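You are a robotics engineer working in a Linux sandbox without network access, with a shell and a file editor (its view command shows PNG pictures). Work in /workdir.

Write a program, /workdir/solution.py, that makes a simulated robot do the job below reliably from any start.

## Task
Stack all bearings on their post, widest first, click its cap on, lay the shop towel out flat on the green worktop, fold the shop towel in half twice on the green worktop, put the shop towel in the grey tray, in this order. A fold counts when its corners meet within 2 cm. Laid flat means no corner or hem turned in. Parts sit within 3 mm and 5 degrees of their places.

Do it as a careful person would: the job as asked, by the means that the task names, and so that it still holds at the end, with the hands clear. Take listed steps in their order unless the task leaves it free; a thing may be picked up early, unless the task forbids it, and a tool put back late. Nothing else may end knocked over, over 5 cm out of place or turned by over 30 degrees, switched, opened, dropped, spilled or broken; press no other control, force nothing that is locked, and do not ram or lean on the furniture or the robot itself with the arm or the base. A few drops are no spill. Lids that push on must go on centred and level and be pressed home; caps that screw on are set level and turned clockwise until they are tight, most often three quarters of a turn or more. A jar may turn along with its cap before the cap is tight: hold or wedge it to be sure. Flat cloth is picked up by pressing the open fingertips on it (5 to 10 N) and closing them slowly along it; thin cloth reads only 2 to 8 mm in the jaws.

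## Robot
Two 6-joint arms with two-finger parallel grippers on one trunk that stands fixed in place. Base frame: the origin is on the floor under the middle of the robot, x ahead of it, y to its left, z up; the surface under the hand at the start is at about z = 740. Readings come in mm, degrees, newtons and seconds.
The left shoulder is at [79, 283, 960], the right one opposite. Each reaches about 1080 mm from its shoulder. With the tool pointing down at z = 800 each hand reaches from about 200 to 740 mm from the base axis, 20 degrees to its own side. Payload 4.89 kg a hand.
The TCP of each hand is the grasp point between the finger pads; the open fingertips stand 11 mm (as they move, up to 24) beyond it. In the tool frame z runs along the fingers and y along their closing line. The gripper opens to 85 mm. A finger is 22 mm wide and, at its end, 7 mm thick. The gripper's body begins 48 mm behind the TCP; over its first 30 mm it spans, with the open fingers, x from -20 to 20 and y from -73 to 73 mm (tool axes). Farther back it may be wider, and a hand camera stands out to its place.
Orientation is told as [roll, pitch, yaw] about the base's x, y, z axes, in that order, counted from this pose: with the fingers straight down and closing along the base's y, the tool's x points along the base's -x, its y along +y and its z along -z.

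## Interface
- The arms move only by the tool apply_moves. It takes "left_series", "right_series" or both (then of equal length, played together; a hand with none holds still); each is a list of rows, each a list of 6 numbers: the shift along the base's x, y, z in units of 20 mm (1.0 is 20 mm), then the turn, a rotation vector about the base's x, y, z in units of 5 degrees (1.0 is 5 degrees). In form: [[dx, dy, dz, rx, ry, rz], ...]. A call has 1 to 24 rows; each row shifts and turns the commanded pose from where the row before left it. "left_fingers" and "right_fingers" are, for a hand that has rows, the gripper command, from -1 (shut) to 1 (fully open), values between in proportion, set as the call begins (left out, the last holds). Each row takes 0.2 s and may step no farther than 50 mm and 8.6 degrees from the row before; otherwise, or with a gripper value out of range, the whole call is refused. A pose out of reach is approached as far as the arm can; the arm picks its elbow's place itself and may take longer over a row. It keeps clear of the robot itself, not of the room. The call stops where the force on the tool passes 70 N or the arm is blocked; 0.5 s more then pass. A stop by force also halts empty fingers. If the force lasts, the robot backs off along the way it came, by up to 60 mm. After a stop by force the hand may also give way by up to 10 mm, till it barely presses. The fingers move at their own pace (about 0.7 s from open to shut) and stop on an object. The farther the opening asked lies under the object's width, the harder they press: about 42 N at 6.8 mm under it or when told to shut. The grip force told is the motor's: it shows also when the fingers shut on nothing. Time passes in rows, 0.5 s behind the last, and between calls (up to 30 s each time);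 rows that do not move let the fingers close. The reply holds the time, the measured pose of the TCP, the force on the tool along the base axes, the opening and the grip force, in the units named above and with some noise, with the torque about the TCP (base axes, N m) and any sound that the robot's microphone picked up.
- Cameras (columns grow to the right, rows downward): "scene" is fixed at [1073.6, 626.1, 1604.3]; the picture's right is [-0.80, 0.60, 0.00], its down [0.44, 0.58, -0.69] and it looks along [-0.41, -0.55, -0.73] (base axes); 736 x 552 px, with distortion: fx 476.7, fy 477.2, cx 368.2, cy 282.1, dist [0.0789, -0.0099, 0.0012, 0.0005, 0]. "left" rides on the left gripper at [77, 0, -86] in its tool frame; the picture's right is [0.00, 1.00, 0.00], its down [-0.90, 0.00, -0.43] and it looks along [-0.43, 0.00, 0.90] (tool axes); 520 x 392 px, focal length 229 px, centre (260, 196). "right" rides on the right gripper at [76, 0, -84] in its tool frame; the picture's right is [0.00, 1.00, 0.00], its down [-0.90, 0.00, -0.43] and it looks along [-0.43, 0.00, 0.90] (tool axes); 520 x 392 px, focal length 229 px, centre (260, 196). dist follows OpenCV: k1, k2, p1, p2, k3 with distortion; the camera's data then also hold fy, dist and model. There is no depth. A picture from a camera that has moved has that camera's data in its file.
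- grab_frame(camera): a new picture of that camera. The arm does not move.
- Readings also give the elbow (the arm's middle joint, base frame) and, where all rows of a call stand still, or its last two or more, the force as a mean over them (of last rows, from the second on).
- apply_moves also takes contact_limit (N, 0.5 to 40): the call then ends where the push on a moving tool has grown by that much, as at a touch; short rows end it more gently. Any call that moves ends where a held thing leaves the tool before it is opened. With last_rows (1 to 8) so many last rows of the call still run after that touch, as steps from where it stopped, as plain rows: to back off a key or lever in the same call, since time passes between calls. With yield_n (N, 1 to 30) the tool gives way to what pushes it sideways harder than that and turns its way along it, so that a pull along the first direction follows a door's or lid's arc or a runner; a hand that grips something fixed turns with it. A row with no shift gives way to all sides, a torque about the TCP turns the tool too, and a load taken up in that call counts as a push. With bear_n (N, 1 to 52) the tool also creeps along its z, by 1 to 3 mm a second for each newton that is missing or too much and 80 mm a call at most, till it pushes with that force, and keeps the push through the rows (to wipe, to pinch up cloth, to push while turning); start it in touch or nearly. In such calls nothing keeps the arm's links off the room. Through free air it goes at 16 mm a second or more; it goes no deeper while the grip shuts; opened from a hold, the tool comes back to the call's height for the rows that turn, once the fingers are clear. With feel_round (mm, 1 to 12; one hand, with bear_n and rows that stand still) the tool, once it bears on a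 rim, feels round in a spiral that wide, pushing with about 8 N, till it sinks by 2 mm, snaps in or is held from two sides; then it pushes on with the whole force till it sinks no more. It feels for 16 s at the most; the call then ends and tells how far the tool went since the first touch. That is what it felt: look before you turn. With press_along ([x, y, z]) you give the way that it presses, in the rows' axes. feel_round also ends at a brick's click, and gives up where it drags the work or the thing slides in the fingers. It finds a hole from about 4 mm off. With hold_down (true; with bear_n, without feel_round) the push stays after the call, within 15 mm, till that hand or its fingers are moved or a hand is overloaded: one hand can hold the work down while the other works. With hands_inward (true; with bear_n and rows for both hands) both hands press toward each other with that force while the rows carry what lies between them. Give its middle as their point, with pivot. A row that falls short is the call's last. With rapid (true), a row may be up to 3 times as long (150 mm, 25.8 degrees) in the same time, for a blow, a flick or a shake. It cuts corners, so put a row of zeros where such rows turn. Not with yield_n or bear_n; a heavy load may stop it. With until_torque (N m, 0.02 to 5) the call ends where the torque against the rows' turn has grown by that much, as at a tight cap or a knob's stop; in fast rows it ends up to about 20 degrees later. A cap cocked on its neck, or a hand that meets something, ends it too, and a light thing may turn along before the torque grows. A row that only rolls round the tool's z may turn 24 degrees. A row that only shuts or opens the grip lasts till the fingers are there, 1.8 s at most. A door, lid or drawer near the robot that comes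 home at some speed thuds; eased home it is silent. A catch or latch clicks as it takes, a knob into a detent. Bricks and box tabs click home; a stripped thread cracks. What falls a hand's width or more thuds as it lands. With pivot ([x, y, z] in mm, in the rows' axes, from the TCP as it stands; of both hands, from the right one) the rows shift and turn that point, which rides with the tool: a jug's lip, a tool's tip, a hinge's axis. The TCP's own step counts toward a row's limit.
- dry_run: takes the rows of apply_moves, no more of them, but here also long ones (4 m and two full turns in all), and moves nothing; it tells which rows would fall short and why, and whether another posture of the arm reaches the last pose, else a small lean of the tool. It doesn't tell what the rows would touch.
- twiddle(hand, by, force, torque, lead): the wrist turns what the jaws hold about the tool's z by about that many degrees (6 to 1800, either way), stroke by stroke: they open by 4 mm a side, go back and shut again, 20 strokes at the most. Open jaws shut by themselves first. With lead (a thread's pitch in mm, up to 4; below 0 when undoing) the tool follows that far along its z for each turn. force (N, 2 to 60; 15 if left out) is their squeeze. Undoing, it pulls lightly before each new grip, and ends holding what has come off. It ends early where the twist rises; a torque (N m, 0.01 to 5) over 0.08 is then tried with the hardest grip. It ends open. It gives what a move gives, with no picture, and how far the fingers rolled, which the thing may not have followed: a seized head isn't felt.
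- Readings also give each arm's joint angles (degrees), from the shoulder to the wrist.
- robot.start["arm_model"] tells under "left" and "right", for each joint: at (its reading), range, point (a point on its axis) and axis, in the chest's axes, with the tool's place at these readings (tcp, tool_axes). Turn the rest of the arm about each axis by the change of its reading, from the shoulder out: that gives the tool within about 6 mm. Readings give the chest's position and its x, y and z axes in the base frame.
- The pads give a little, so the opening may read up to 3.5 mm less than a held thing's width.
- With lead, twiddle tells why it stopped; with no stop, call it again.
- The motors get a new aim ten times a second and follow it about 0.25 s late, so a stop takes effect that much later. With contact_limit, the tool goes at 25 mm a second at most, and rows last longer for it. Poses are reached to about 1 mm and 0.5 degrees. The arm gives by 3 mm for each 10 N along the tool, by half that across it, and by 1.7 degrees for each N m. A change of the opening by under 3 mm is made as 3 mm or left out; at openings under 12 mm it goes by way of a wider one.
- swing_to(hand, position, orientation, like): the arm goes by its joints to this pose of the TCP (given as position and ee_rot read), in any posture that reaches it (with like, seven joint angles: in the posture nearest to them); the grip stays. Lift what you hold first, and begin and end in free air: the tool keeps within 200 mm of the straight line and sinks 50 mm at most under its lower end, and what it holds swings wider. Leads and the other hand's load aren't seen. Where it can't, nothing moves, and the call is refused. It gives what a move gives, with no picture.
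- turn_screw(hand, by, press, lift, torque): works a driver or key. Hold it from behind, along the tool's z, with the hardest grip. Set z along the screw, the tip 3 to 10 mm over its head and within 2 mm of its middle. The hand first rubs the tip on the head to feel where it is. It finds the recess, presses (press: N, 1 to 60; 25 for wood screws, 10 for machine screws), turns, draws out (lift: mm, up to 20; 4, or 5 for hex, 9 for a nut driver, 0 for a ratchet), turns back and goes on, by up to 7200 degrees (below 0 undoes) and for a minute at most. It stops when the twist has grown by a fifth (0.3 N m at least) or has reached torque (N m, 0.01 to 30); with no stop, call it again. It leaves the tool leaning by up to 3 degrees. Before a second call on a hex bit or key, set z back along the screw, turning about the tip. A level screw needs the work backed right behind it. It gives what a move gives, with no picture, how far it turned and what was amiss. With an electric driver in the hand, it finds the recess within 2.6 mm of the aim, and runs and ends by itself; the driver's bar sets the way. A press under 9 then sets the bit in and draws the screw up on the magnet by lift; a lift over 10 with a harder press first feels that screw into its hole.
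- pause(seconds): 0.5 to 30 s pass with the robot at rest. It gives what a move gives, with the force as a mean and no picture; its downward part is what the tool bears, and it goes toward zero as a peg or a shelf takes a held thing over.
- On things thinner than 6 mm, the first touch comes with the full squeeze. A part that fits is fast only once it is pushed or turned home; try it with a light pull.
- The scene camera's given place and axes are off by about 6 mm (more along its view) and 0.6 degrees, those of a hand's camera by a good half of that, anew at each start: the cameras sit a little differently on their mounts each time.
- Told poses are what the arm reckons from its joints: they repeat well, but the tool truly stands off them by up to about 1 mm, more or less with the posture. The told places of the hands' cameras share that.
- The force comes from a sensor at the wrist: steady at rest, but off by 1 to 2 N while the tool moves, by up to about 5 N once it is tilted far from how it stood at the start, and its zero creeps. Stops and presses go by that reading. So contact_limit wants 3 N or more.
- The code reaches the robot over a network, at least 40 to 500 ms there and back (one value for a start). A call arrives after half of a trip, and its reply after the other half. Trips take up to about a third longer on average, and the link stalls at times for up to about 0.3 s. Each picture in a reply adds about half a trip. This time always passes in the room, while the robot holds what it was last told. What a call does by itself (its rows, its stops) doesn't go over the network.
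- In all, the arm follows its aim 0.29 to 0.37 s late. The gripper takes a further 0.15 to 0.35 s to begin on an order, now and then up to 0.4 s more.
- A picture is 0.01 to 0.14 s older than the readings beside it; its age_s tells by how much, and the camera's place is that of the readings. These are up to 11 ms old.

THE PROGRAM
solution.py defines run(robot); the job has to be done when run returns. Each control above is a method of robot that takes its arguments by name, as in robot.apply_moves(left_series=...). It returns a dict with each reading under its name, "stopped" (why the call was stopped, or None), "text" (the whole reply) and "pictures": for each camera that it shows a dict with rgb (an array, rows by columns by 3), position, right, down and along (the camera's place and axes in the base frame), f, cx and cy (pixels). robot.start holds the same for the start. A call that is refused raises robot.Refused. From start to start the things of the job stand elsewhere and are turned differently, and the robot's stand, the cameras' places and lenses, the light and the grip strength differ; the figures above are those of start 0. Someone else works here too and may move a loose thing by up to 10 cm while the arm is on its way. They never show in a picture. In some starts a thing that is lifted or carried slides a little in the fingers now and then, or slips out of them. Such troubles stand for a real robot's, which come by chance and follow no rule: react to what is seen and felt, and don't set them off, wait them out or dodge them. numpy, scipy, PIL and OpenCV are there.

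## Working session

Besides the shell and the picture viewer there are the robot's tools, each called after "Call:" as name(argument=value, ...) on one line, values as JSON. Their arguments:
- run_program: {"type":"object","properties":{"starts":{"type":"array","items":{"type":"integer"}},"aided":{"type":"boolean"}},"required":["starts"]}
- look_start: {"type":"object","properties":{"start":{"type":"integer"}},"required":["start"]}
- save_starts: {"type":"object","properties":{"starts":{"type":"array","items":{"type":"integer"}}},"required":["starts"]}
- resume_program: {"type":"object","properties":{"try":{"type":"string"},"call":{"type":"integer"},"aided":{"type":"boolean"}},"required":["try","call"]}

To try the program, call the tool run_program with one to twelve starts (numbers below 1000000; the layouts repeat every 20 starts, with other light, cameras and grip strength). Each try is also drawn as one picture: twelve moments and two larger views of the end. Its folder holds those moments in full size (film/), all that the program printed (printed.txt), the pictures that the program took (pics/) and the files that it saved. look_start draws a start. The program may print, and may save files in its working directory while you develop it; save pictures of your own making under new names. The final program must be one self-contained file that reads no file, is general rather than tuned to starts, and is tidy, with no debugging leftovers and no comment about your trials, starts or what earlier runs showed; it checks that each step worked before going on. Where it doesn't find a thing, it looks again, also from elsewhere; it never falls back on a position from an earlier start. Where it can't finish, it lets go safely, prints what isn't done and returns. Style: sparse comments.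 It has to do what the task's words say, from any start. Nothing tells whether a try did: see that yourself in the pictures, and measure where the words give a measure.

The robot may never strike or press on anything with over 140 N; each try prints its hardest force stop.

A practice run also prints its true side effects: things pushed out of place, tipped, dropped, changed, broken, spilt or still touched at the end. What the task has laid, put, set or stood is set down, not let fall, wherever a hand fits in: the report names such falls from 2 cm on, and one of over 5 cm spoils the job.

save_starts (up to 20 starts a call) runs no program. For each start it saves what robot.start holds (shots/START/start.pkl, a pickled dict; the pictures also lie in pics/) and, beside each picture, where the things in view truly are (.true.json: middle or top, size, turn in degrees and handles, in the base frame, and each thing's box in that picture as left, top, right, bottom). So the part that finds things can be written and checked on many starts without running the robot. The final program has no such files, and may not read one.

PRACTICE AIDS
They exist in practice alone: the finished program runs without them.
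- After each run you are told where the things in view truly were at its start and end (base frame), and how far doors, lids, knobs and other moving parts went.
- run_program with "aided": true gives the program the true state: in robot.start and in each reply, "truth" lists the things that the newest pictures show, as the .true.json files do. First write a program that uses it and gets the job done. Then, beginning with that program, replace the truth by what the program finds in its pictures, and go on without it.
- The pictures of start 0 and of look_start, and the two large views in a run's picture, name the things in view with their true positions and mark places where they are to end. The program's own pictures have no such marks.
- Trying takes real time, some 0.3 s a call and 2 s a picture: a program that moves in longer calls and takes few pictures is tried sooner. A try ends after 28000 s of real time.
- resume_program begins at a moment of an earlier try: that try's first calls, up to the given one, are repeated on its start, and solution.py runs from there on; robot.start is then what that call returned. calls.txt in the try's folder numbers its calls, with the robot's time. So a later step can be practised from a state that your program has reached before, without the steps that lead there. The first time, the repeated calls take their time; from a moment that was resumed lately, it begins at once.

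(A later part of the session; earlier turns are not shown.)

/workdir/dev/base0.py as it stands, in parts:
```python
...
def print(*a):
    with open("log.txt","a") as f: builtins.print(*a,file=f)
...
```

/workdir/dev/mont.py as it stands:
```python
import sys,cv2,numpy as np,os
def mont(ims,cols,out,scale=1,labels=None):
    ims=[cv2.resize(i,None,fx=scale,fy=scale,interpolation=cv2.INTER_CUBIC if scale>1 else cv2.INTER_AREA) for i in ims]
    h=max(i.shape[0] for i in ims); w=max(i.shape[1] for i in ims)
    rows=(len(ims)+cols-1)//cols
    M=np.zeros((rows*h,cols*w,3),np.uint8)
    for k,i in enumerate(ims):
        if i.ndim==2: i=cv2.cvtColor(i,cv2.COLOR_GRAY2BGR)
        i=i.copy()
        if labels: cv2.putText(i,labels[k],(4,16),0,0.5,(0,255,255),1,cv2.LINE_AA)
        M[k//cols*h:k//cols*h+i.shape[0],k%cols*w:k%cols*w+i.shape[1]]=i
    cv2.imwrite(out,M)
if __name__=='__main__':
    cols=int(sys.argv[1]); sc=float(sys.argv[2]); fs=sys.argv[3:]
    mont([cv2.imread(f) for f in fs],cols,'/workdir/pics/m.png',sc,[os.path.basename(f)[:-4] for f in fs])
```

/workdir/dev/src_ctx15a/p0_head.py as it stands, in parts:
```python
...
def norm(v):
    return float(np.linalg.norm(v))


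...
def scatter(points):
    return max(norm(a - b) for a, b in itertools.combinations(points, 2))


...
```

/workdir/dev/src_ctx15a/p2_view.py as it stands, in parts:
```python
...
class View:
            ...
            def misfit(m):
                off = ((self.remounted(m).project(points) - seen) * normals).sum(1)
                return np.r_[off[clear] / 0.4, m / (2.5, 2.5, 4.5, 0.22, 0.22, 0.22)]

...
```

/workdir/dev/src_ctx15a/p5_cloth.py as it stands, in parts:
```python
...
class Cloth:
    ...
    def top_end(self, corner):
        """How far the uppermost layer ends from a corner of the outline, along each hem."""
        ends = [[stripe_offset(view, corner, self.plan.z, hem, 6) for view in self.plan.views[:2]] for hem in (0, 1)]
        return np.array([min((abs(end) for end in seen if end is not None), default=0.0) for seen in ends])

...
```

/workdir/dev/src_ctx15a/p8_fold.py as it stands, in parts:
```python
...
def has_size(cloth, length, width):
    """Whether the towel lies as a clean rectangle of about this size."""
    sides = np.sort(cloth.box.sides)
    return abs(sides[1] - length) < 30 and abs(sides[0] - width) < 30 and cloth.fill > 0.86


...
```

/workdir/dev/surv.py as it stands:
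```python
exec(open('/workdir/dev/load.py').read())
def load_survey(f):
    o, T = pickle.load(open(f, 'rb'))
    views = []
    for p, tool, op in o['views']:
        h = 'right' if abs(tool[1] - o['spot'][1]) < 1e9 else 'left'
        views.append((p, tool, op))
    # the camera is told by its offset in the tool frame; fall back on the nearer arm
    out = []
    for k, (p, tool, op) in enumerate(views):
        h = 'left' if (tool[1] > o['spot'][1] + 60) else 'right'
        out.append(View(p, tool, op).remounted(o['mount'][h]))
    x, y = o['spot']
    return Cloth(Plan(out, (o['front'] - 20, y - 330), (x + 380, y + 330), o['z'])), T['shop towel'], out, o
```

View /workdir/pics/m.png

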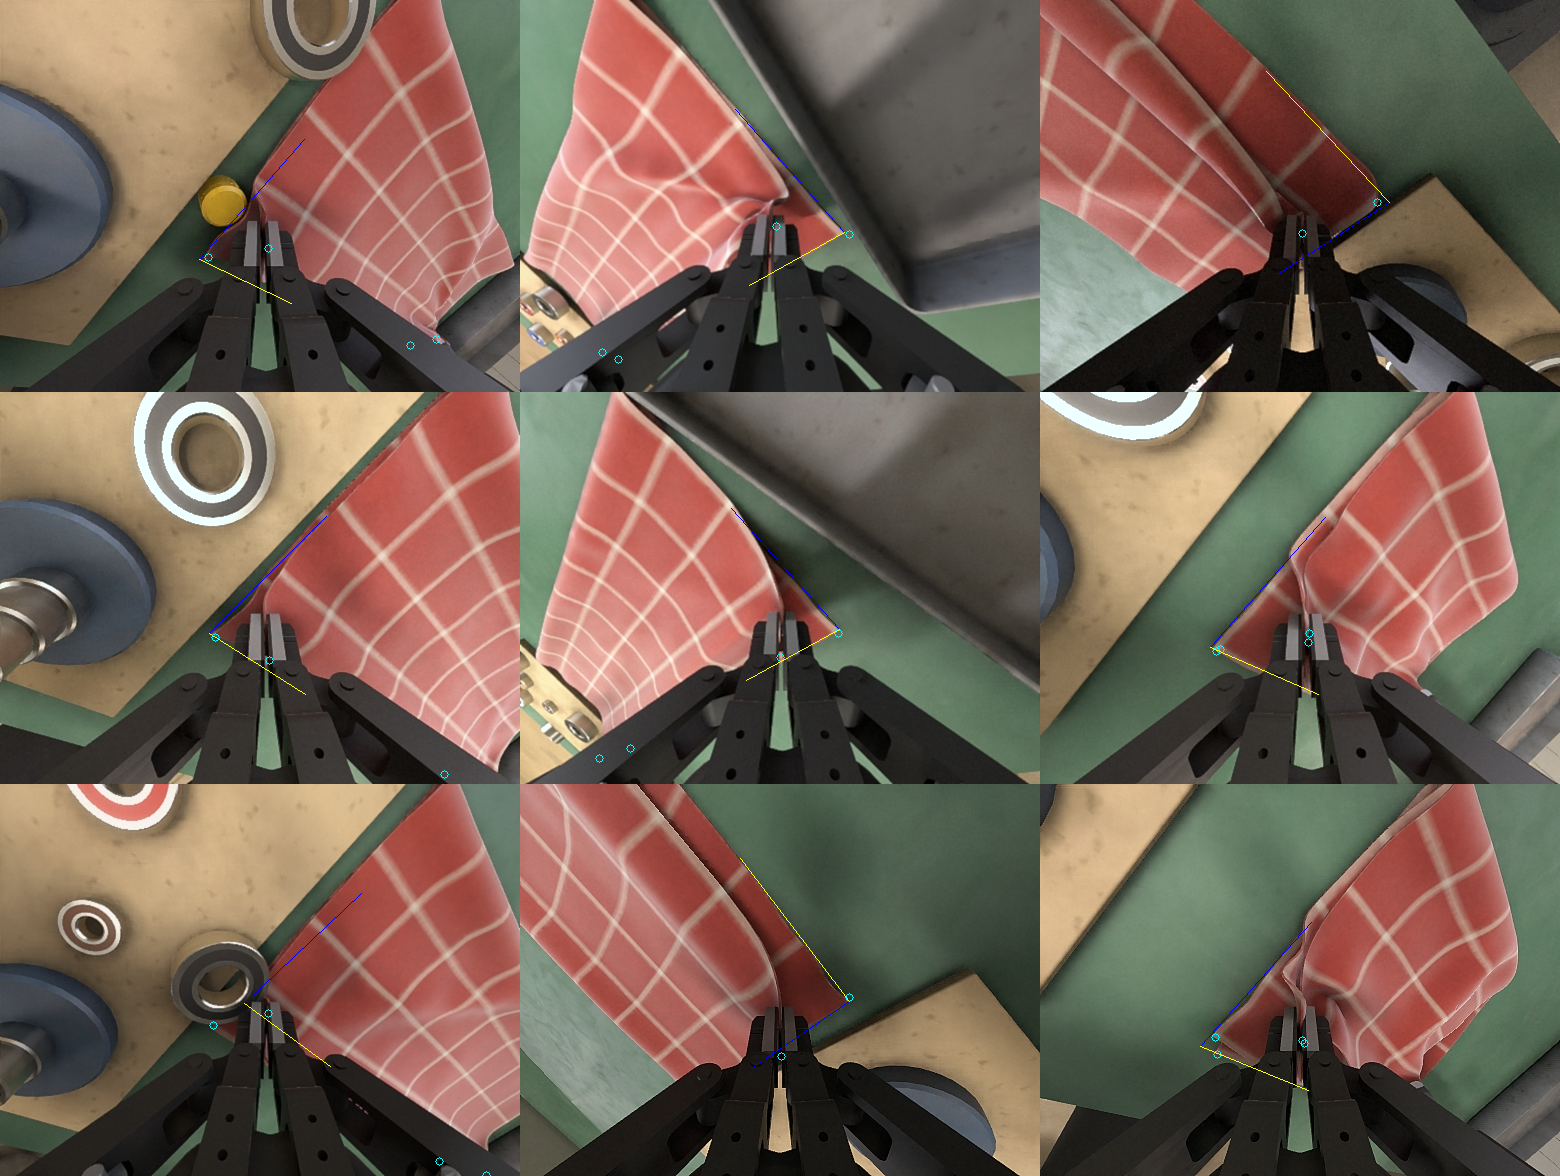

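```bash
cd /workdir; cat > dev/t_flatq.py <<'EOF'
import sys,re,ast,numpy as np
np.set_printoptions(precision=0,suppress=True,linewidth=200)
for run in sys.argv[1:]:
    L=open(f'runs/{run}/log.txt').read().split('\n')
    print('==',run); last=None; seq=''
    for l in L:
        if 'TRUE survey' in l: tr=l
        if l.startswith('survey'): sv=l
        if l.startswith('spread alone'): seq+='a'
        elif l.startswith('spread'): seq+='F' if l.endswith('True') else 's'
        if l.startswith('slide'): seq+='-'
        if l.startswith(('FLAT','QUARTER','STOWED')): print('  ',l[:40])
        if 'flat?' in l:
            C=np.array(ast.literal_eval(tr[tr.index('[['):tr.index(']]')+2]),float)
            sides=[np.linalg.norm(C[i,:2]-C[(i+1)%4,:2]) for i in range(4)]
            print('%-8s'%seq, sv[7:75],'|',l[9:],'| T',np.array(sides),C[:,2]-740,tr[tr.index(']]')+2:]); seq=''
    print('   rest',seq)
EOF
python dev/t_flatq.py 040_start{87,88,91,92,93,95,97,99,102,103,105} | cut -c1-170
```

```text
== 040_start87
sFs      4 178.3 0.98 0.94 [391. 387. 393. 391.] [1.8 0.  5.2 2. ] [640.9 -36 | True True 44.0 | T [391. 393. 379. 385.] [ 6. 10.  1.  7.]  0.99 753.0
   FLAT 178.3 1798236448.92
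   QUARTER True 368.8
   STOWED True 436.5
   rest --aFFFasF
== 040_start88
s-       3 102.5 0.92 0.97 [376. 386. 380. 387.] [0.9 4.  4.3 4.7] [ 628.  -1 | False True 32.0 | T [376. 387. 358. 382.] [1. 1. 1. 1.]  0.95 758.0
F        5 181.4 0.96 0.97 [400. 378. 393. 399.] [2.5 4.7 6.9 3.3] [ 651.2 -1 | False True 40.0 | T [382. 390. 389. 371.] [ 1. 13. 15. 10.]  0.98 760.0
F        7 245.3 0.98 0.98 [396. 399. 396. 393.] [ 5.7  3.6 11.3  5.2] [ 656. | True False 43.0 | T [388. 395. 385. 387.] [3. 1. 1. 1.]  1.0 750.0
   FLAT 261.2 1798236707.34
   QUARTER False 299.2
   STOWED None 299.2
-FFaFssFF 18 666.9 0.95 0.96 [396. 370. 375. 394.] [ 5.3 19.7  2.1  1. ] [ 637 | False True 30.0 | T [357. 355. 386. 355.] [ 4. 12.  1. 12.]  0.95 757.0
   rest Fa
== 040_start91
sF       3 166.1 0.89 0.94 [382. 397. 366. 384.] [7.9 4.9 6.9 4.1] [ 635.1 -1 | False True 44.0 | T [320. 379. 372. 390.] [ 3.  1.  1. 14.]  0.9 772.0
F        5 247.2 0.98 0.97 [399. 396. 393. 397.] [ 1.9 21.4  5.6  3. ] [629.2 | False True 46.0 | T [370. 366. 396. 385.] [ 3. 42.  1.  1.]  0.98 782.0
F        7 335.2 0.98 0.97 [401. 397. 393. 400.] [5.6 5.  6.1 1.9] [623.7 -81 | True True 44.0 | T [390. 386. 384. 390.] [ 1. 20.  7. 10.]  0.99 764.0
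   FLAT 335.2 1798236920.72
   QUARTER True 531.9
   STOWED True 602.1
   rest --aFF
== 040_start92
FFsF-    6 282.9 0.96 0.96 [388. 389. 394. 390.] [11.4 13.1  0.  25.7] [659.1 | False False 45.0 | T [349. 374. 372. 351.] [38.  1.  6. 24.]  0.97 778.0
F        8 384.6 0.8 0.82 [374. 393. 375. 349.] [ inf  7.5  3.1 10.8] [ 658.2 | False False False | T [259. 357. 387. 374.] [ 1. 20.  1.  9.]  0.82 773.0
F        10 470.1 0.98 0.97 [406. 393. 393. 396.] [ 2.8 20.8  1.6  3.7] [630. | False True 45.0 | T [374. 378. 386. 392.] [5. 1. 7. 6.]  1.0 749.0
F        12 554.2 0.98 0.97 [397. 394. 395. 397.] [ 4.8 20.5  6.8  3.4] [623. | False True 45.0 | T [368. 367. 391. 385.] [ 1. 19.  1. 10.]  0.99 766.0
F        14 638.6 0.98 0.98 [396. 394. 394. 399.] [ 5.3 18.8  3.4  5. ] [628. | False True 44.0 | T [375. 373. 387. 389.] [1. 1. 6. 6.]  1.0 761.0
   rest F
== 040_start93
sFF      4 216.7 0.98 0.98 [393. 392. 395. 395.] [1.9 7.2 3.1 7.1] [ 624.3 -2 | True True 45.0 | T [382. 387. 388. 386.] [ 1. 14.  1.  4.]  1.0 754.0
   FLAT 216.7 1798236516.12
   QUARTER True 442.4
   STOWED True 522.6
   rest --aFsF
== 040_start95
sF-      4 154.3 0.97 0.97 [395. 391. 392. 397.] [1.8 0.  4.5 3.3] [ 635.5 -1 | True True 46.0 | T [393. 394. 381. 376.] [ 9.  1.  9. 21.]  0.99 761.0
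   FLAT 154.3 1798236284.1
   QUARTER True 336.1
   STOWED True 401.5
   rest --aasFsss
== 040_start97
ss-      4 171.1 0.95 0.97 [386. 393. 396. 392.] [6.8 1.3 5.9 8.9] [ 622.  -2 | False False 33.0 | T [391. 364. 382. 385.] [1. 1. 3. 1.]  0.96 757.0
F        6 246.7 0.98 0.99 [399. 395. 395. 395.] [7.1 5.4 1.9 0. ] [ 637.  -1 | True True 46.0 | T [385. 385. 386. 392.] [ 6. 14. 13. 11.]  0.99 754.0
   FLAT 246.7 1798236598.82
   QUARTER True 409.2
   STOWED True 471.8
   rest --aasFF-
== 040_start99
sF       3 138.4 0.98 0.97 [395. 395. 392. 391.] [1.7 1.4 3.6 3.9] [ 631.4 -1 | True True 47.0 | T [392. 397. 387. 380.] [ 1.  1.  4. 16.]  0.99 760.0
   FLAT 138.4 1798236253.67
   QUARTER False 180.0
   STOWED None 180.0
aFF      8 340.9 0.97 0.98 [389. 395. 392. 398.] [3.2 3.9 1.7 2.9] [ 634.5 -1 | True True 44.0 | T [391. 391. 386. 391.] [ 2.  1.  1. 12.]  0.99 752.0
   FLAT 340.9 1798237130.33
   QUARTER True 515.6
   STOWED True 583.5
   rest --asF
== 040_start102
sF       3 135.7 0.98 0.98 [398. 398. 396. 398.] [2.2 2.1 4.7 5.9] [634.3 -88 | True True 46.0 | T [391. 389. 388. 388.] [ 1.  1. 22. 10.]  1.0 762.0
   FLAT 135.7 1798236240.84
   QUARTER True 327.1
   STOWED True 393.1
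   rest --asFFsFs
== 040_start103
asF-     5 192.3 0.96 0.96 [386. 389. 389. 375.] [0.  0.9 3.1 0. ] [ 648.5 -2 | False True 39.0 | T [390. 387. 373. 382.] [5. 1. 1. 1.]  0.97 759.0
F        7 265.0 0.98 0.97 [395. 396. 393. 396.] [0.9 6.8 1.  6.2] [ 629.5 -2 | True True 46.0 | T [381. 391. 385. 386.] [ 6. 15.  2. 19.]  0.98 759.0
   FLAT 265.0 1798236742.1
   QUARTER True 436.9
   STOWED True 500.9
   rest --aaFFas
== 040_start105
sF       3 144.5 0.98 0.96 [403. 392. 393. 397.] [2.8 8.  3.6 1.9] [627.8 -83 | True True 47.0 | T [394. 395. 382. 383.] [ 1.  1.  4. 18.]  0.98 762.0
   FLAT 144.5 1798236332.65
   QUARTER False 191.7
   STOWED None 191.7
asFF     9 403.0 0.99 0.98 [395. 393. 398. 395.] [3.7 2.8 6.  3. ] [ 626.9 -1 | True True 46.0 | T [390. 393. 392. 388.] [1. 1. 1. 6.]  1.0 749.0
   FLAT 403.0 1798237458.57
   QUARTER True 587.4
   STOWED True 654.5
   rest --aF
```

```bash
cd /workdir; awk '/^survey 8/{f=1} f&&/^(iron|survey|slide|spread|   flat)|TRUE/{print substr($0,1,150)}' runs/040_start92/log.txt; python dev/mont.py 3 0.7 runs/040_start92/cloth_{09,10,11,12,13,14}.jpg
```

```text
survey 8 384.6 0.8 0.82 [374. 393. 375. 349.] [ inf  7.5  3.1 10.8] [ 658.2 -129.2] -1.35 0.35
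   flat? False False False
spread [(array([840.,  27.]), 0, 1.0), (array([483.,  35.]), 1, 0.97)] [205. -11.] True
   TRUE survey [[435, -273, 745], [451, 101, 741], [825, 110, 752], [814, -258, 756]] 1.0 756.0
survey 9 429.6 0.97 0.96 [403. 393. 392. 394.] [ 3.  19.3  3.6 18.1] [630.  -74.3] 0.0 -3.36
iron (array([827.4, 117.4]), 4) (array([ 827. , -274.9]), 18)
   TRUE patted [[435, -273, 745], [451, 101, 741], [829, 115, 740], [830, -275, 740]] 1.0 748.0
   TRUE ironed [[435, -273, 745], [451, 101, 741], [829, 114, 747], [827, -272, 746]] 1.0 749.0
iron (array([435., 128.]), 19)
   TRUE survey [[435, -273, 745], [451, 101, 741], [829, 114, 747], [827, -272, 746]] 1.0 749.0
survey 10 470.1 0.98 0.97 [406. 393. 393. 396.] [ 2.8 20.8  1.6  3.7] [630.  -73.8] 0.0 -4.35
   flat? False True 45.0
spread [(array([ 448., -260.]), 0, 0.92), (array([ 813., -260.]), 1, 0.89)] [  -1. -181.] True
   TRUE survey [[824, 112, 741], [457, 89, 759], [431, -277, 741], [815, -268, 753]] 0.99 766.0
survey 11 515.5 0.98 0.97 [397. 393. 396. 397.] [ 4.9 20.4  6.   9. ] [623.7 -78.7] -0.17 -0.91
iron (array([822.6, 116.2]), 6) (array([ 822.1, -280.2]), 9)
   TRUE patted [[824, 111, 740], [457, 89, 759], [431, -277, 741], [825, -276, 740]] 1.0 766.0
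   TRUE ironed [[824, 111, 741], [457, 89, 759], [431, -277, 741], [822, -274, 750]] 0.99 766.0
iron (array([429.3, 118.9]), 20)
   TRUE survey [[824, 111, 741], [457, 89, 759], [431, -277, 741], [822, -274, 750]] 0.99 766.0
survey 12 554.2 0.98 0.97 [397. 394. 395. 397.] [ 4.8 20.5  6.8  3.4] [623.5 -77.8] 0.0 -0.71
   flat? False True 45.0
spread [(array([ 442., -262.]), 0, 0.86), (array([ 807., -263.]), 1, 0.9)] [  -0. -179.] True
   TRUE survey [[433, -274, 741], [454, 100, 741], [824, 108, 752], [814, -265, 753]] 1.0 761.0
survey 13 601.6 0.98 0.97 [395. 394. 394. 403.] [ 7.1 18.5  4.4 16.9] [628.9 -77.4] -0.57 0.57
iron (array([826.4, 116.6]), 4) (array([ 829.2, -277.6]), 17)
   TRUE patted [[433, -274, 741], [454, 100, 741], [828, 112, 740], [822, -274, 741]] 1.0 761.0
   TRUE ironed [[433, -274, 741], [454, 100, 741], [827, 112, 746], [822, -275, 746]] 1.0 761.0
iron (array([432.9, 121.1]), 18)
   TRUE survey [[433, -274, 741], [454, 100, 741], [827, 112, 746], [822, -275, 746]] 1.0 761.0
survey 14 638.6 0.98 0.98 [396. 394. 394. 399.] [ 5.3 18.8  3.4  5. ] [628.6 -77.4] -0.58 0.53
   flat? False True 44.0
spread [(array([ 446., -259.]), 0, 0.85), (array([ 810., -261.]), 1, 0.86)] [   1. -180.] True
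   TRUE survey [[826, 108, 758], [462, 100, 754], [442, -272, 742], [816, -269, 753]] 0.99 758.0
survey 15 689.6 0.97 0.95 [403. 396. 392. 379.] [ 0.  20.7  1.4  9. ] [627.3 -79.9] -1.09 -3.41
iron (array([830.9, 110.8]), 1) (array([ 823.6, -281.6]), 9)
   TRUE patted [[829, 115, 740], [462, 100, 754], [442, -272, 743], [825, -277, 740]] 0.99 757.0
   TRUE ironed [[829, 115, 745], [462, 100, 754], [443, -272, 743], [823, -275, 749]] 0.99 757.0
iron (array([ 445.1, -275.3]), 0) (array([435.1, 128.1]), 21)
   TRUE patted [[829, 115, 745], [462, 100, 754], [432, -274, 740], [823, -275, 750]] 1.0 754.0
   TRUE ironed [[829, 115, 745], [462, 100, 754], [432, -275, 741], [823, -275, 750]] 1.0 754.0
   TRUE survey [[829, 115, 745], [462, 100, 754], [432, -275, 741], [823, -275, 750]] 1.0 754.0
survey 16 748.6 0.97 0.96 [404. 396. 393. 397.] [ 4.7 20.6  2.   3.9] [628.  -78.1] -0.96 -2.42
```

View /workdir/pics/m.png

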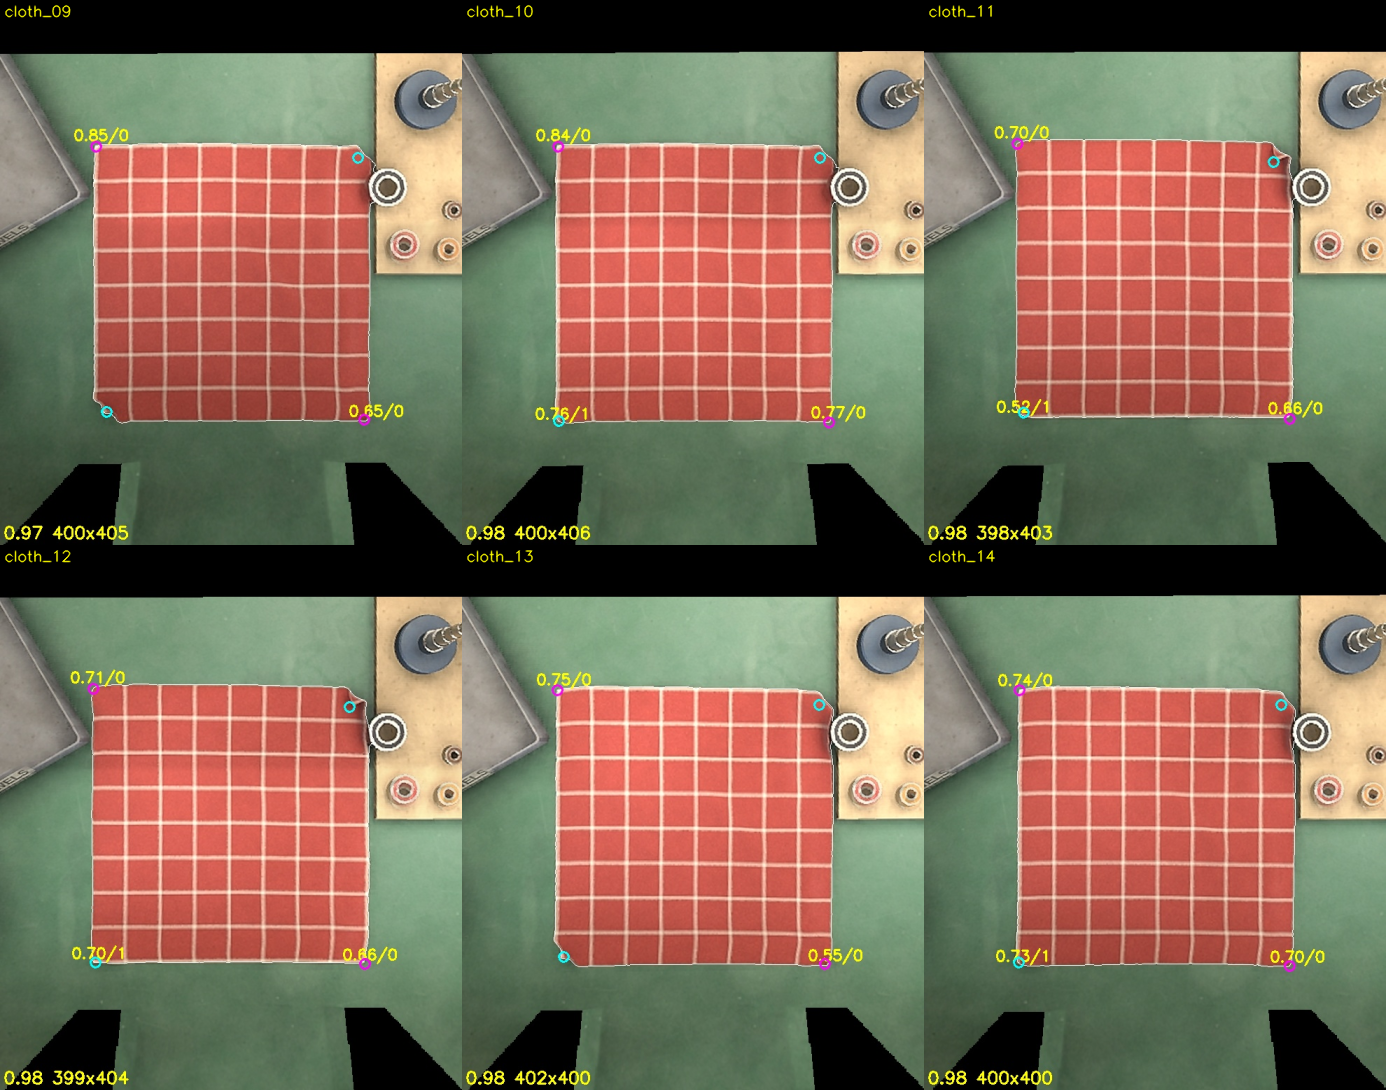

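```bash
cd /workdir; cat dev/t_meet.py; cat dev/load.py
```

```text
import sys, glob, pickle
exec(open('dev/surv.py').read())
for f in sorted(sum((glob.glob(f'runs/{r}_start*/survey_*.pkl') for r in sys.argv[1:]), [])):
    o, T = pickle.load(open(f, 'rb'))
    if o['z'] < 746 - 0.5 or 'shop towel' not in T: continue
    c, t, views, o = load_survey(f)
    if not c.found or not has_size(c, 200, 200): continue
    C = np.array(t['own_corners'])
    if scatter(C) > 120: continue
    k = min(c.frame, key=lambda k: norm(k.tip - C.mean(0)[:2]))
    loc = (C[:, :2] - k.tip) @ k.hems.T
    ends = [[stripe_offset(v, k, o['z'], h, 8) for v in views[:2]] for h in (0, 1)]
    print(f[5:-4], 'gap %2.0f %2.0f' % (scatter(C), scatter(C[:, :2])), 'box', c.box.sides.round(), 'blunt %2.0f' % k.blunt, '| h0', np.sort(loc[:, 0]).round(), ends[0], '| h1', np.sort(loc[:, 1]).round(), ends[1])
import glob,sys,os,re
sys.path.insert(0,'/workdir/dev')
from mont import mont
exec(open('/workdir/dev/dbg.py').read())
def dbg(*a): print(*[round(float(x), 2) if isinstance(x, (float, _np.floating)) else x for x in a])
exec(''.join(open(f).read() for f in sorted(glob.glob('/workdir/src/p*.py'))))
def gains(run):
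    d,T=pickle.load(open(run+'/overview_00.pkl','rb'))
    return {h:View(*d['views'][k]).balance() for k,h in enumerate(HANDS)}
def bal(v,g):
    return ({**v[0],'rgb':np.clip(v[0]['rgb']*g+0.5,0,255).astype('uint8')},v[1],v[2])
```

```bash
cd /workdir; cat > dev/t_tray.py <<'EOF'
import sys, glob, pickle
exec(open('dev/surv.py').read())
def dbg(*a): pass
for f in sorted(sum((glob.glob(f'runs/{r}_start*/survey_*.pkl') for r in sys.argv[1:]), [])):
    o, T = pickle.load(open(f, 'rb'))
    if o['z'] < 746 - 0.5 or 'shop towel' not in T: continue
    c, t, views, o = load_survey(f)
    if not c.found or not has_size(c, 200, 200): continue
    C = np.array(t['own_corners'])
    if scatter(C) > 120: continue
    k = min(c.frame, key=lambda k: norm(k.tip - C.mean(0)[:2]))
    loc = (C[:, :2] - k.tip) @ k.hems.T
    print(f[5:-4], 'TRAY' if o['z']>748 else '    ', 'gap %2.0f %2.0f' % (scatter(C), scatter(C[:, :2])), 'MIS %2.0f'%c.misfit(k), c.top_end(k), 'box', c.box.sides.round(), 'blunt %2.0f' % k.blunt, '| h0', np.sort(loc[:, 0]).round(), '| h1', np.sort(loc[:, 1]).round(), np.sort(C[:,2]-740).round())
EOF
python dev/t_tray.py 036 040 | cut -c1-190
```

```text
036_start76/survey_06      gap 12  7 MIS  5 [2. 1.] box [205. 199.] blunt  2 | h0 [3. 6. 6. 8.] | h1 [-1.  1.  1.  6.] [ 1.  7. 11. 13.]
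036_start76/survey_07      gap 13  9 MIS  6 [0. 6.] box [201. 200.] blunt  2 | h0 [-0.  1.  1.  1.] | h1 [ 0.  3.  4. 10.] [ 1.  7. 11. 14.]
036_start76/survey_08 TRAY gap 18 14 MIS 31 [13. 13.] box [217. 208.] blunt 12 | h0 [ 7. 10. 18. 19.] | h1 [ 7.  7.  8. 17.] [ 5. 12. 13. 19.]
036_start77/survey_11      gap 24 23 MIS 14 [ 5. 10.] box [204. 206.] blunt 11 | h0 [ 1.  3. 15. 22.] | h1 [ 2.  6. 11. 15.] [1. 2. 8. 9.]
036_start77/survey_12      gap 40 40 MIS 26 [ 2. 26.] box [203. 208.] blunt 13 | h0 [-3.  5. 15. 22.] | h1 [ 3.  7. 15. 34.] [ 1.  1.  2. 11.]
036_start77/survey_13      gap 40 40 MIS 25 [ 1. 23.] box [207. 204.] blunt 13 | h0 [-2.  6. 17. 24.] | h1 [ 1.  5. 13. 31.] [ 1.  1.  2. 11.]
036_start77/survey_14 TRAY gap 47 45 MIS 54 [4. 8.] box [209. 229.] blunt 27 | h0 [ 9. 15. 31. 35.] | h1 [14. 15. 35. 48.] [ 6. 16. 17. 17.]
036_start78/survey_12      gap 20 20 MIS 12 [11.  0.] box [201. 204.] blunt  9 | h0 [-0.  9. 16. 18.] | h1 [-2.  3.  5. 11.] [1. 2. 4. 7.]
036_start78/survey_13      gap 21 21 MIS 12 [5. 8.] box [201. 203.] blunt 10 | h0 [-0.  2. 16. 19.] | h1 [0. 1. 8. 9.] [1. 4. 7. 8.]
036_start78/survey_14 TRAY gap 25 25 MIS 32 [12. 14.] box [209. 217.] blunt 13 | h0 [ 5. 12. 21. 24.] | h1 [ 1.  2. 12. 18.] [12. 12. 12. 13.]
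036_start80/survey_06      gap 26 26 MIS 17 [17.  0.] box [210. 204.] blunt  4 | h0 [-1. 16. 19. 25.] | h1 [-2. -1.  1.  6.] [ 1.  2.  5. 14.]
036_start80/survey_07      gap 26 26 MIS 16 [15.  1.] box [209. 205.] blunt  5 | h0 [-2. 15. 18. 24.] | h1 [-2.  0.  1.  8.] [ 1.  2.  5. 15.]
036_start80/survey_08 TRAY gap 29 28 MIS 34 [18.  6.] box [214. 214.] blunt 11 | h0 [ 1. 20. 22. 27.] | h1 [-5. -3.  9. 12.] [ 5.  7. 10. 19.]
036_start81/survey_11      gap 17 12 MIS  9 [2. 5.] box [200. 204.] blunt  7 | h0 [-1.  3.  4. 10.] | h1 [ 7.  7. 11. 16.] [ 1.  1. 12. 13.]
036_start81/survey_12      gap 14  9 MIS  7 [2. 2.] box [206. 202.] blunt  5 | h0 [ 6.  7.  8. 15.] | h1 [2. 4. 5. 9.] [ 1.  1. 11. 12.]
036_start81/survey_13 TRAY gap 15  6 MIS 26 [6. 3.] box [212. 211.] blunt 10 | h0 [ 9. 11. 14. 14.] | h1 [2. 5. 6. 7.] [ 7.  7. 20. 21.]
036_start83/survey_10      gap 37 37 MIS 20 [18.  9.] box [202. 205.] blunt  7 | h0 [ 2. 12. 14. 39.] | h1 [ 0.  2.  8. 10.] [2. 3. 7. 9.]
036_start83/survey_11      gap 40 40 MIS 16 [14.  8.] box [204. 206.] blunt  6 | h0 [ 3. 14. 15. 43.] | h1 [-2.  0.  5.  6.] [2. 3. 7. 9.]
036_start83/survey_12 TRAY gap 38 36 MIS 35 [12. 11.] box [205. 219.] blunt 15 | h0 [11. 21. 22. 46.] | h1 [13. 15. 15. 23.] [21. 27. 28. 32.]
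036_start86/survey_06      gap 89 85 MIS  9 [3. 2.] box [200. 204.] blunt  7 | h0 [ 6.  7.  8. 90.] | h1 [-0.  1.  7. 18.] [ 1.  3. 14. 28.]
036_start86/survey_07      gap 95 91 MIS  8 [7. 3.] box [204. 201.] blunt  5 | h0 [-1. -0.  6. 20.] | h1 [ 5.  6.  7. 94.] [ 1.  3. 14. 30.]
036_start86/survey_08      gap 97 93 MIS  5 [5. 2.] box [203. 201.] blunt  4 | h0 [-2. -1.  4. 21.] | h1 [ 5.  6.  7. 96.] [ 1.  3. 14. 31.]
036_start86/survey_09 TRAY gap 47 46 MIS 37 [11.  6.] box [219. 210.] blunt 17 | h0 [11. 13. 21. 29.] | h1 [12. 14. 16. 58.] [ 5.  7. 10. 19.]
040_start102/survey_06      gap 26 26 MIS 22 [10. 15.] box [208. 209.] blunt 18 | h0 [ 5. 10. 13. 25.] | h1 [ 5. 11. 17. 26.] [ 1.  3.  9. 10.]
040_start102/survey_07      gap 25 24 MIS 22 [13.  9.] box [209. 205.] blunt 18 | h0 [ 7. 15. 20. 27.] | h1 [ 2.  8. 12. 21.] [ 1.  4.  9. 10.]
040_start102/survey_08 TRAY gap 22 20 MIS 31 [15. 17.] box [214. 213.] blunt 12 | h0 [ 9. 13. 18. 25.] | h1 [ 7.  9. 21. 26.] [ 5.  8. 14. 16.]
040_start103/survey_10      gap 32 32 MIS 29 [19. 17.] box [206. 214.] blunt  8 | h0 [ 8. 10. 23. 27.] | h1 [ 0. 12. 25. 32.] [ 1.  3.  6. 20.]
040_start103/survey_11      gap 31 31 MIS 32 [17. 19.] box [215. 205.] blunt  9 | h0 [ 2. 12. 22. 33.] | h1 [ 4.  6. 18. 23.] [ 1.  3.  6. 20.]
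040_start103/survey_12 TRAY gap 32 32 MIS 53 [12. 26.] box [225. 217.] blunt  8 | h0 [ 8. 19. 27. 36.] | h1 [ 4.  8. 25. 30.] [ 5.  7. 11. 24.]
040_start105/survey_12      gap 15 11 MIS 13 [8. 3.] box [203. 206.] blunt 10 | h0 [ 3.  7. 10. 12.] | h1 [ 5. 10. 11. 12.] [ 1.  6.  6. 13.]
040_start105/survey_13      gap 15 10 MIS 10 [3. 6.] box [207. 200.] blunt  7 | h0 [ 4.  9. 11. 12.] | h1 [1. 5. 7. 8.] [ 1.  6.  6. 14.]
040_start105/survey_14 TRAY gap 22 15 MIS 22 [ 7. 14.] box [211. 209.] blunt  6 | h0 [ 4.  7.  8. 14.] | h1 [ 6.  9. 13. 18.] [ 5. 12. 14. 21.]
040_start87/survey_07      gap 25 24 MIS 27 [19.  1.] box [209. 212.] blunt 14 | h0 [ 7.  8. 17. 22.] | h1 [ 8. 13. 17. 27.] [1. 1. 2. 9.]
040_start87/survey_08      gap 26 25 MIS 27 [ 1. 18.] box [213. 207.] blunt 12 | h0 [ 7. 13. 16. 26.] | h1 [ 7.  9. 17. 22.] [1. 2. 2. 9.]
040_start87/survey_09 TRAY gap 27 25 MIS 45 [ 3. 23.] box [222. 213.] blunt 16 | h0 [10. 19. 21. 24.] | h1 [ 7. 13. 15. 27.] [ 5.  7.  9. 15.]
040_start91/survey_10      gap 17 11 MIS 14 [14.  0.] box [205. 204.] blunt 10 | h0 [ 8. 11. 14. 16.] | h1 [2. 3. 5. 9.] [ 1.  3. 14. 16.]
040_start91/survey_11      gap 17 10 MIS 13 [13.  2.] box [205. 202.] blunt  9 | h0 [ 7. 10. 12. 15.] | h1 [0. 3. 4. 9.] [ 1.  3. 15. 16.]
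040_start91/survey_12 TRAY gap 17 17 MIS 41 [17. 12.] box [213. 220.] blunt  1 | h0 [ 3.  5.  8. 14.] | h1 [ 5.  6. 10. 22.] [17. 19. 19. 23.]
040_start93/survey_07      gap 14 13 MIS 12 [12.  0.] box [204. 203.] blunt  4 | h0 [ 6.  7. 10. 15.] | h1 [-2. -2.  2.  8.] [ 7.  7.  8. 12.]
040_start93/survey_08      gap 13 13 MIS 12 [12.  0.] box [202. 203.] blunt  3 | h0 [ 2.  3.  7. 11.] | h1 [ 1.  2.  5. 11.] [ 7.  8.  8. 12.]
040_start93/survey_09 TRAY gap 22 22 MIS 30 [23.  3.] box [213. 212.] blunt 12 | h0 [ 9. 12. 13. 30.] | h1 [15. 19. 19. 22.] [24. 24. 25. 25.]
040_start95/survey_07      gap 21 13 MIS 19 [11.  1.] box [207. 209.] blunt 15 | h0 [ 7.  8. 17. 19.] | h1 [ 5.  8. 12. 14.] [ 1.  3. 16. 17.]
040_start95/survey_08      gap 21 14 MIS 21 [ 1. 10.] box [212. 202.] blunt 13 | h0 [ 5.  9. 12. 15.] | h1 [ 4.  4. 14. 16.] [ 1.  3. 16. 17.]
040_start95/survey_09 TRAY gap 27 22 MIS 27 [ 4. 17.] box [213. 211.] blunt  5 | h0 [ 6. 10. 11. 11.] | h1 [ 1.  4. 16. 22.] [ 5.  7. 21. 23.]
040_start97/survey_09      gap 17 15 MIS 17 [17.  1.] box [207. 203.] blunt  9 | h0 [ 4.  6. 10. 17.] | h1 [ 6.  7. 10. 15.] [ 1.  1.  8. 17.]
040_start97/survey_10      gap 17 14 MIS 13 [13.  3.] box [205. 204.] blunt  7 | h0 [ 8. 11. 15. 20.] | h1 [ 4.  5.  9. 13.] [ 1.  2.  9. 17.]
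040_start97/survey_11 TRAY gap 21 20 MIS 26 [23.  1.] box [212. 208.] blunt  9 | h0 [14. 15. 18. 33.] | h1 [1. 1. 1. 7.] [ 8.  9. 16. 22.]
040_start99/survey_11      gap 20 20 MIS 27 [21.  8.] box [208. 211.] blunt  8 | h0 [ 6.  8. 12. 21.] | h1 [ 7. 12. 15. 26.] [1. 3. 6. 8.]
040_start99/survey_12      gap 19 19 MIS 21 [18.  9.] box [207. 208.] blunt  8 | h0 [ 3.  8. 10. 17.] | h1 [ 5. 11. 14. 24.] [1. 3. 5. 9.]
040_start99/survey_13 TRAY gap 24 23 MIS 30 [25. 10.] box [213. 211.] blunt  1 | h0 [ 4.  6. 10. 23.] | h1 [ 4.  5.  6. 19.] [ 5.  8. 14. 20.]
```

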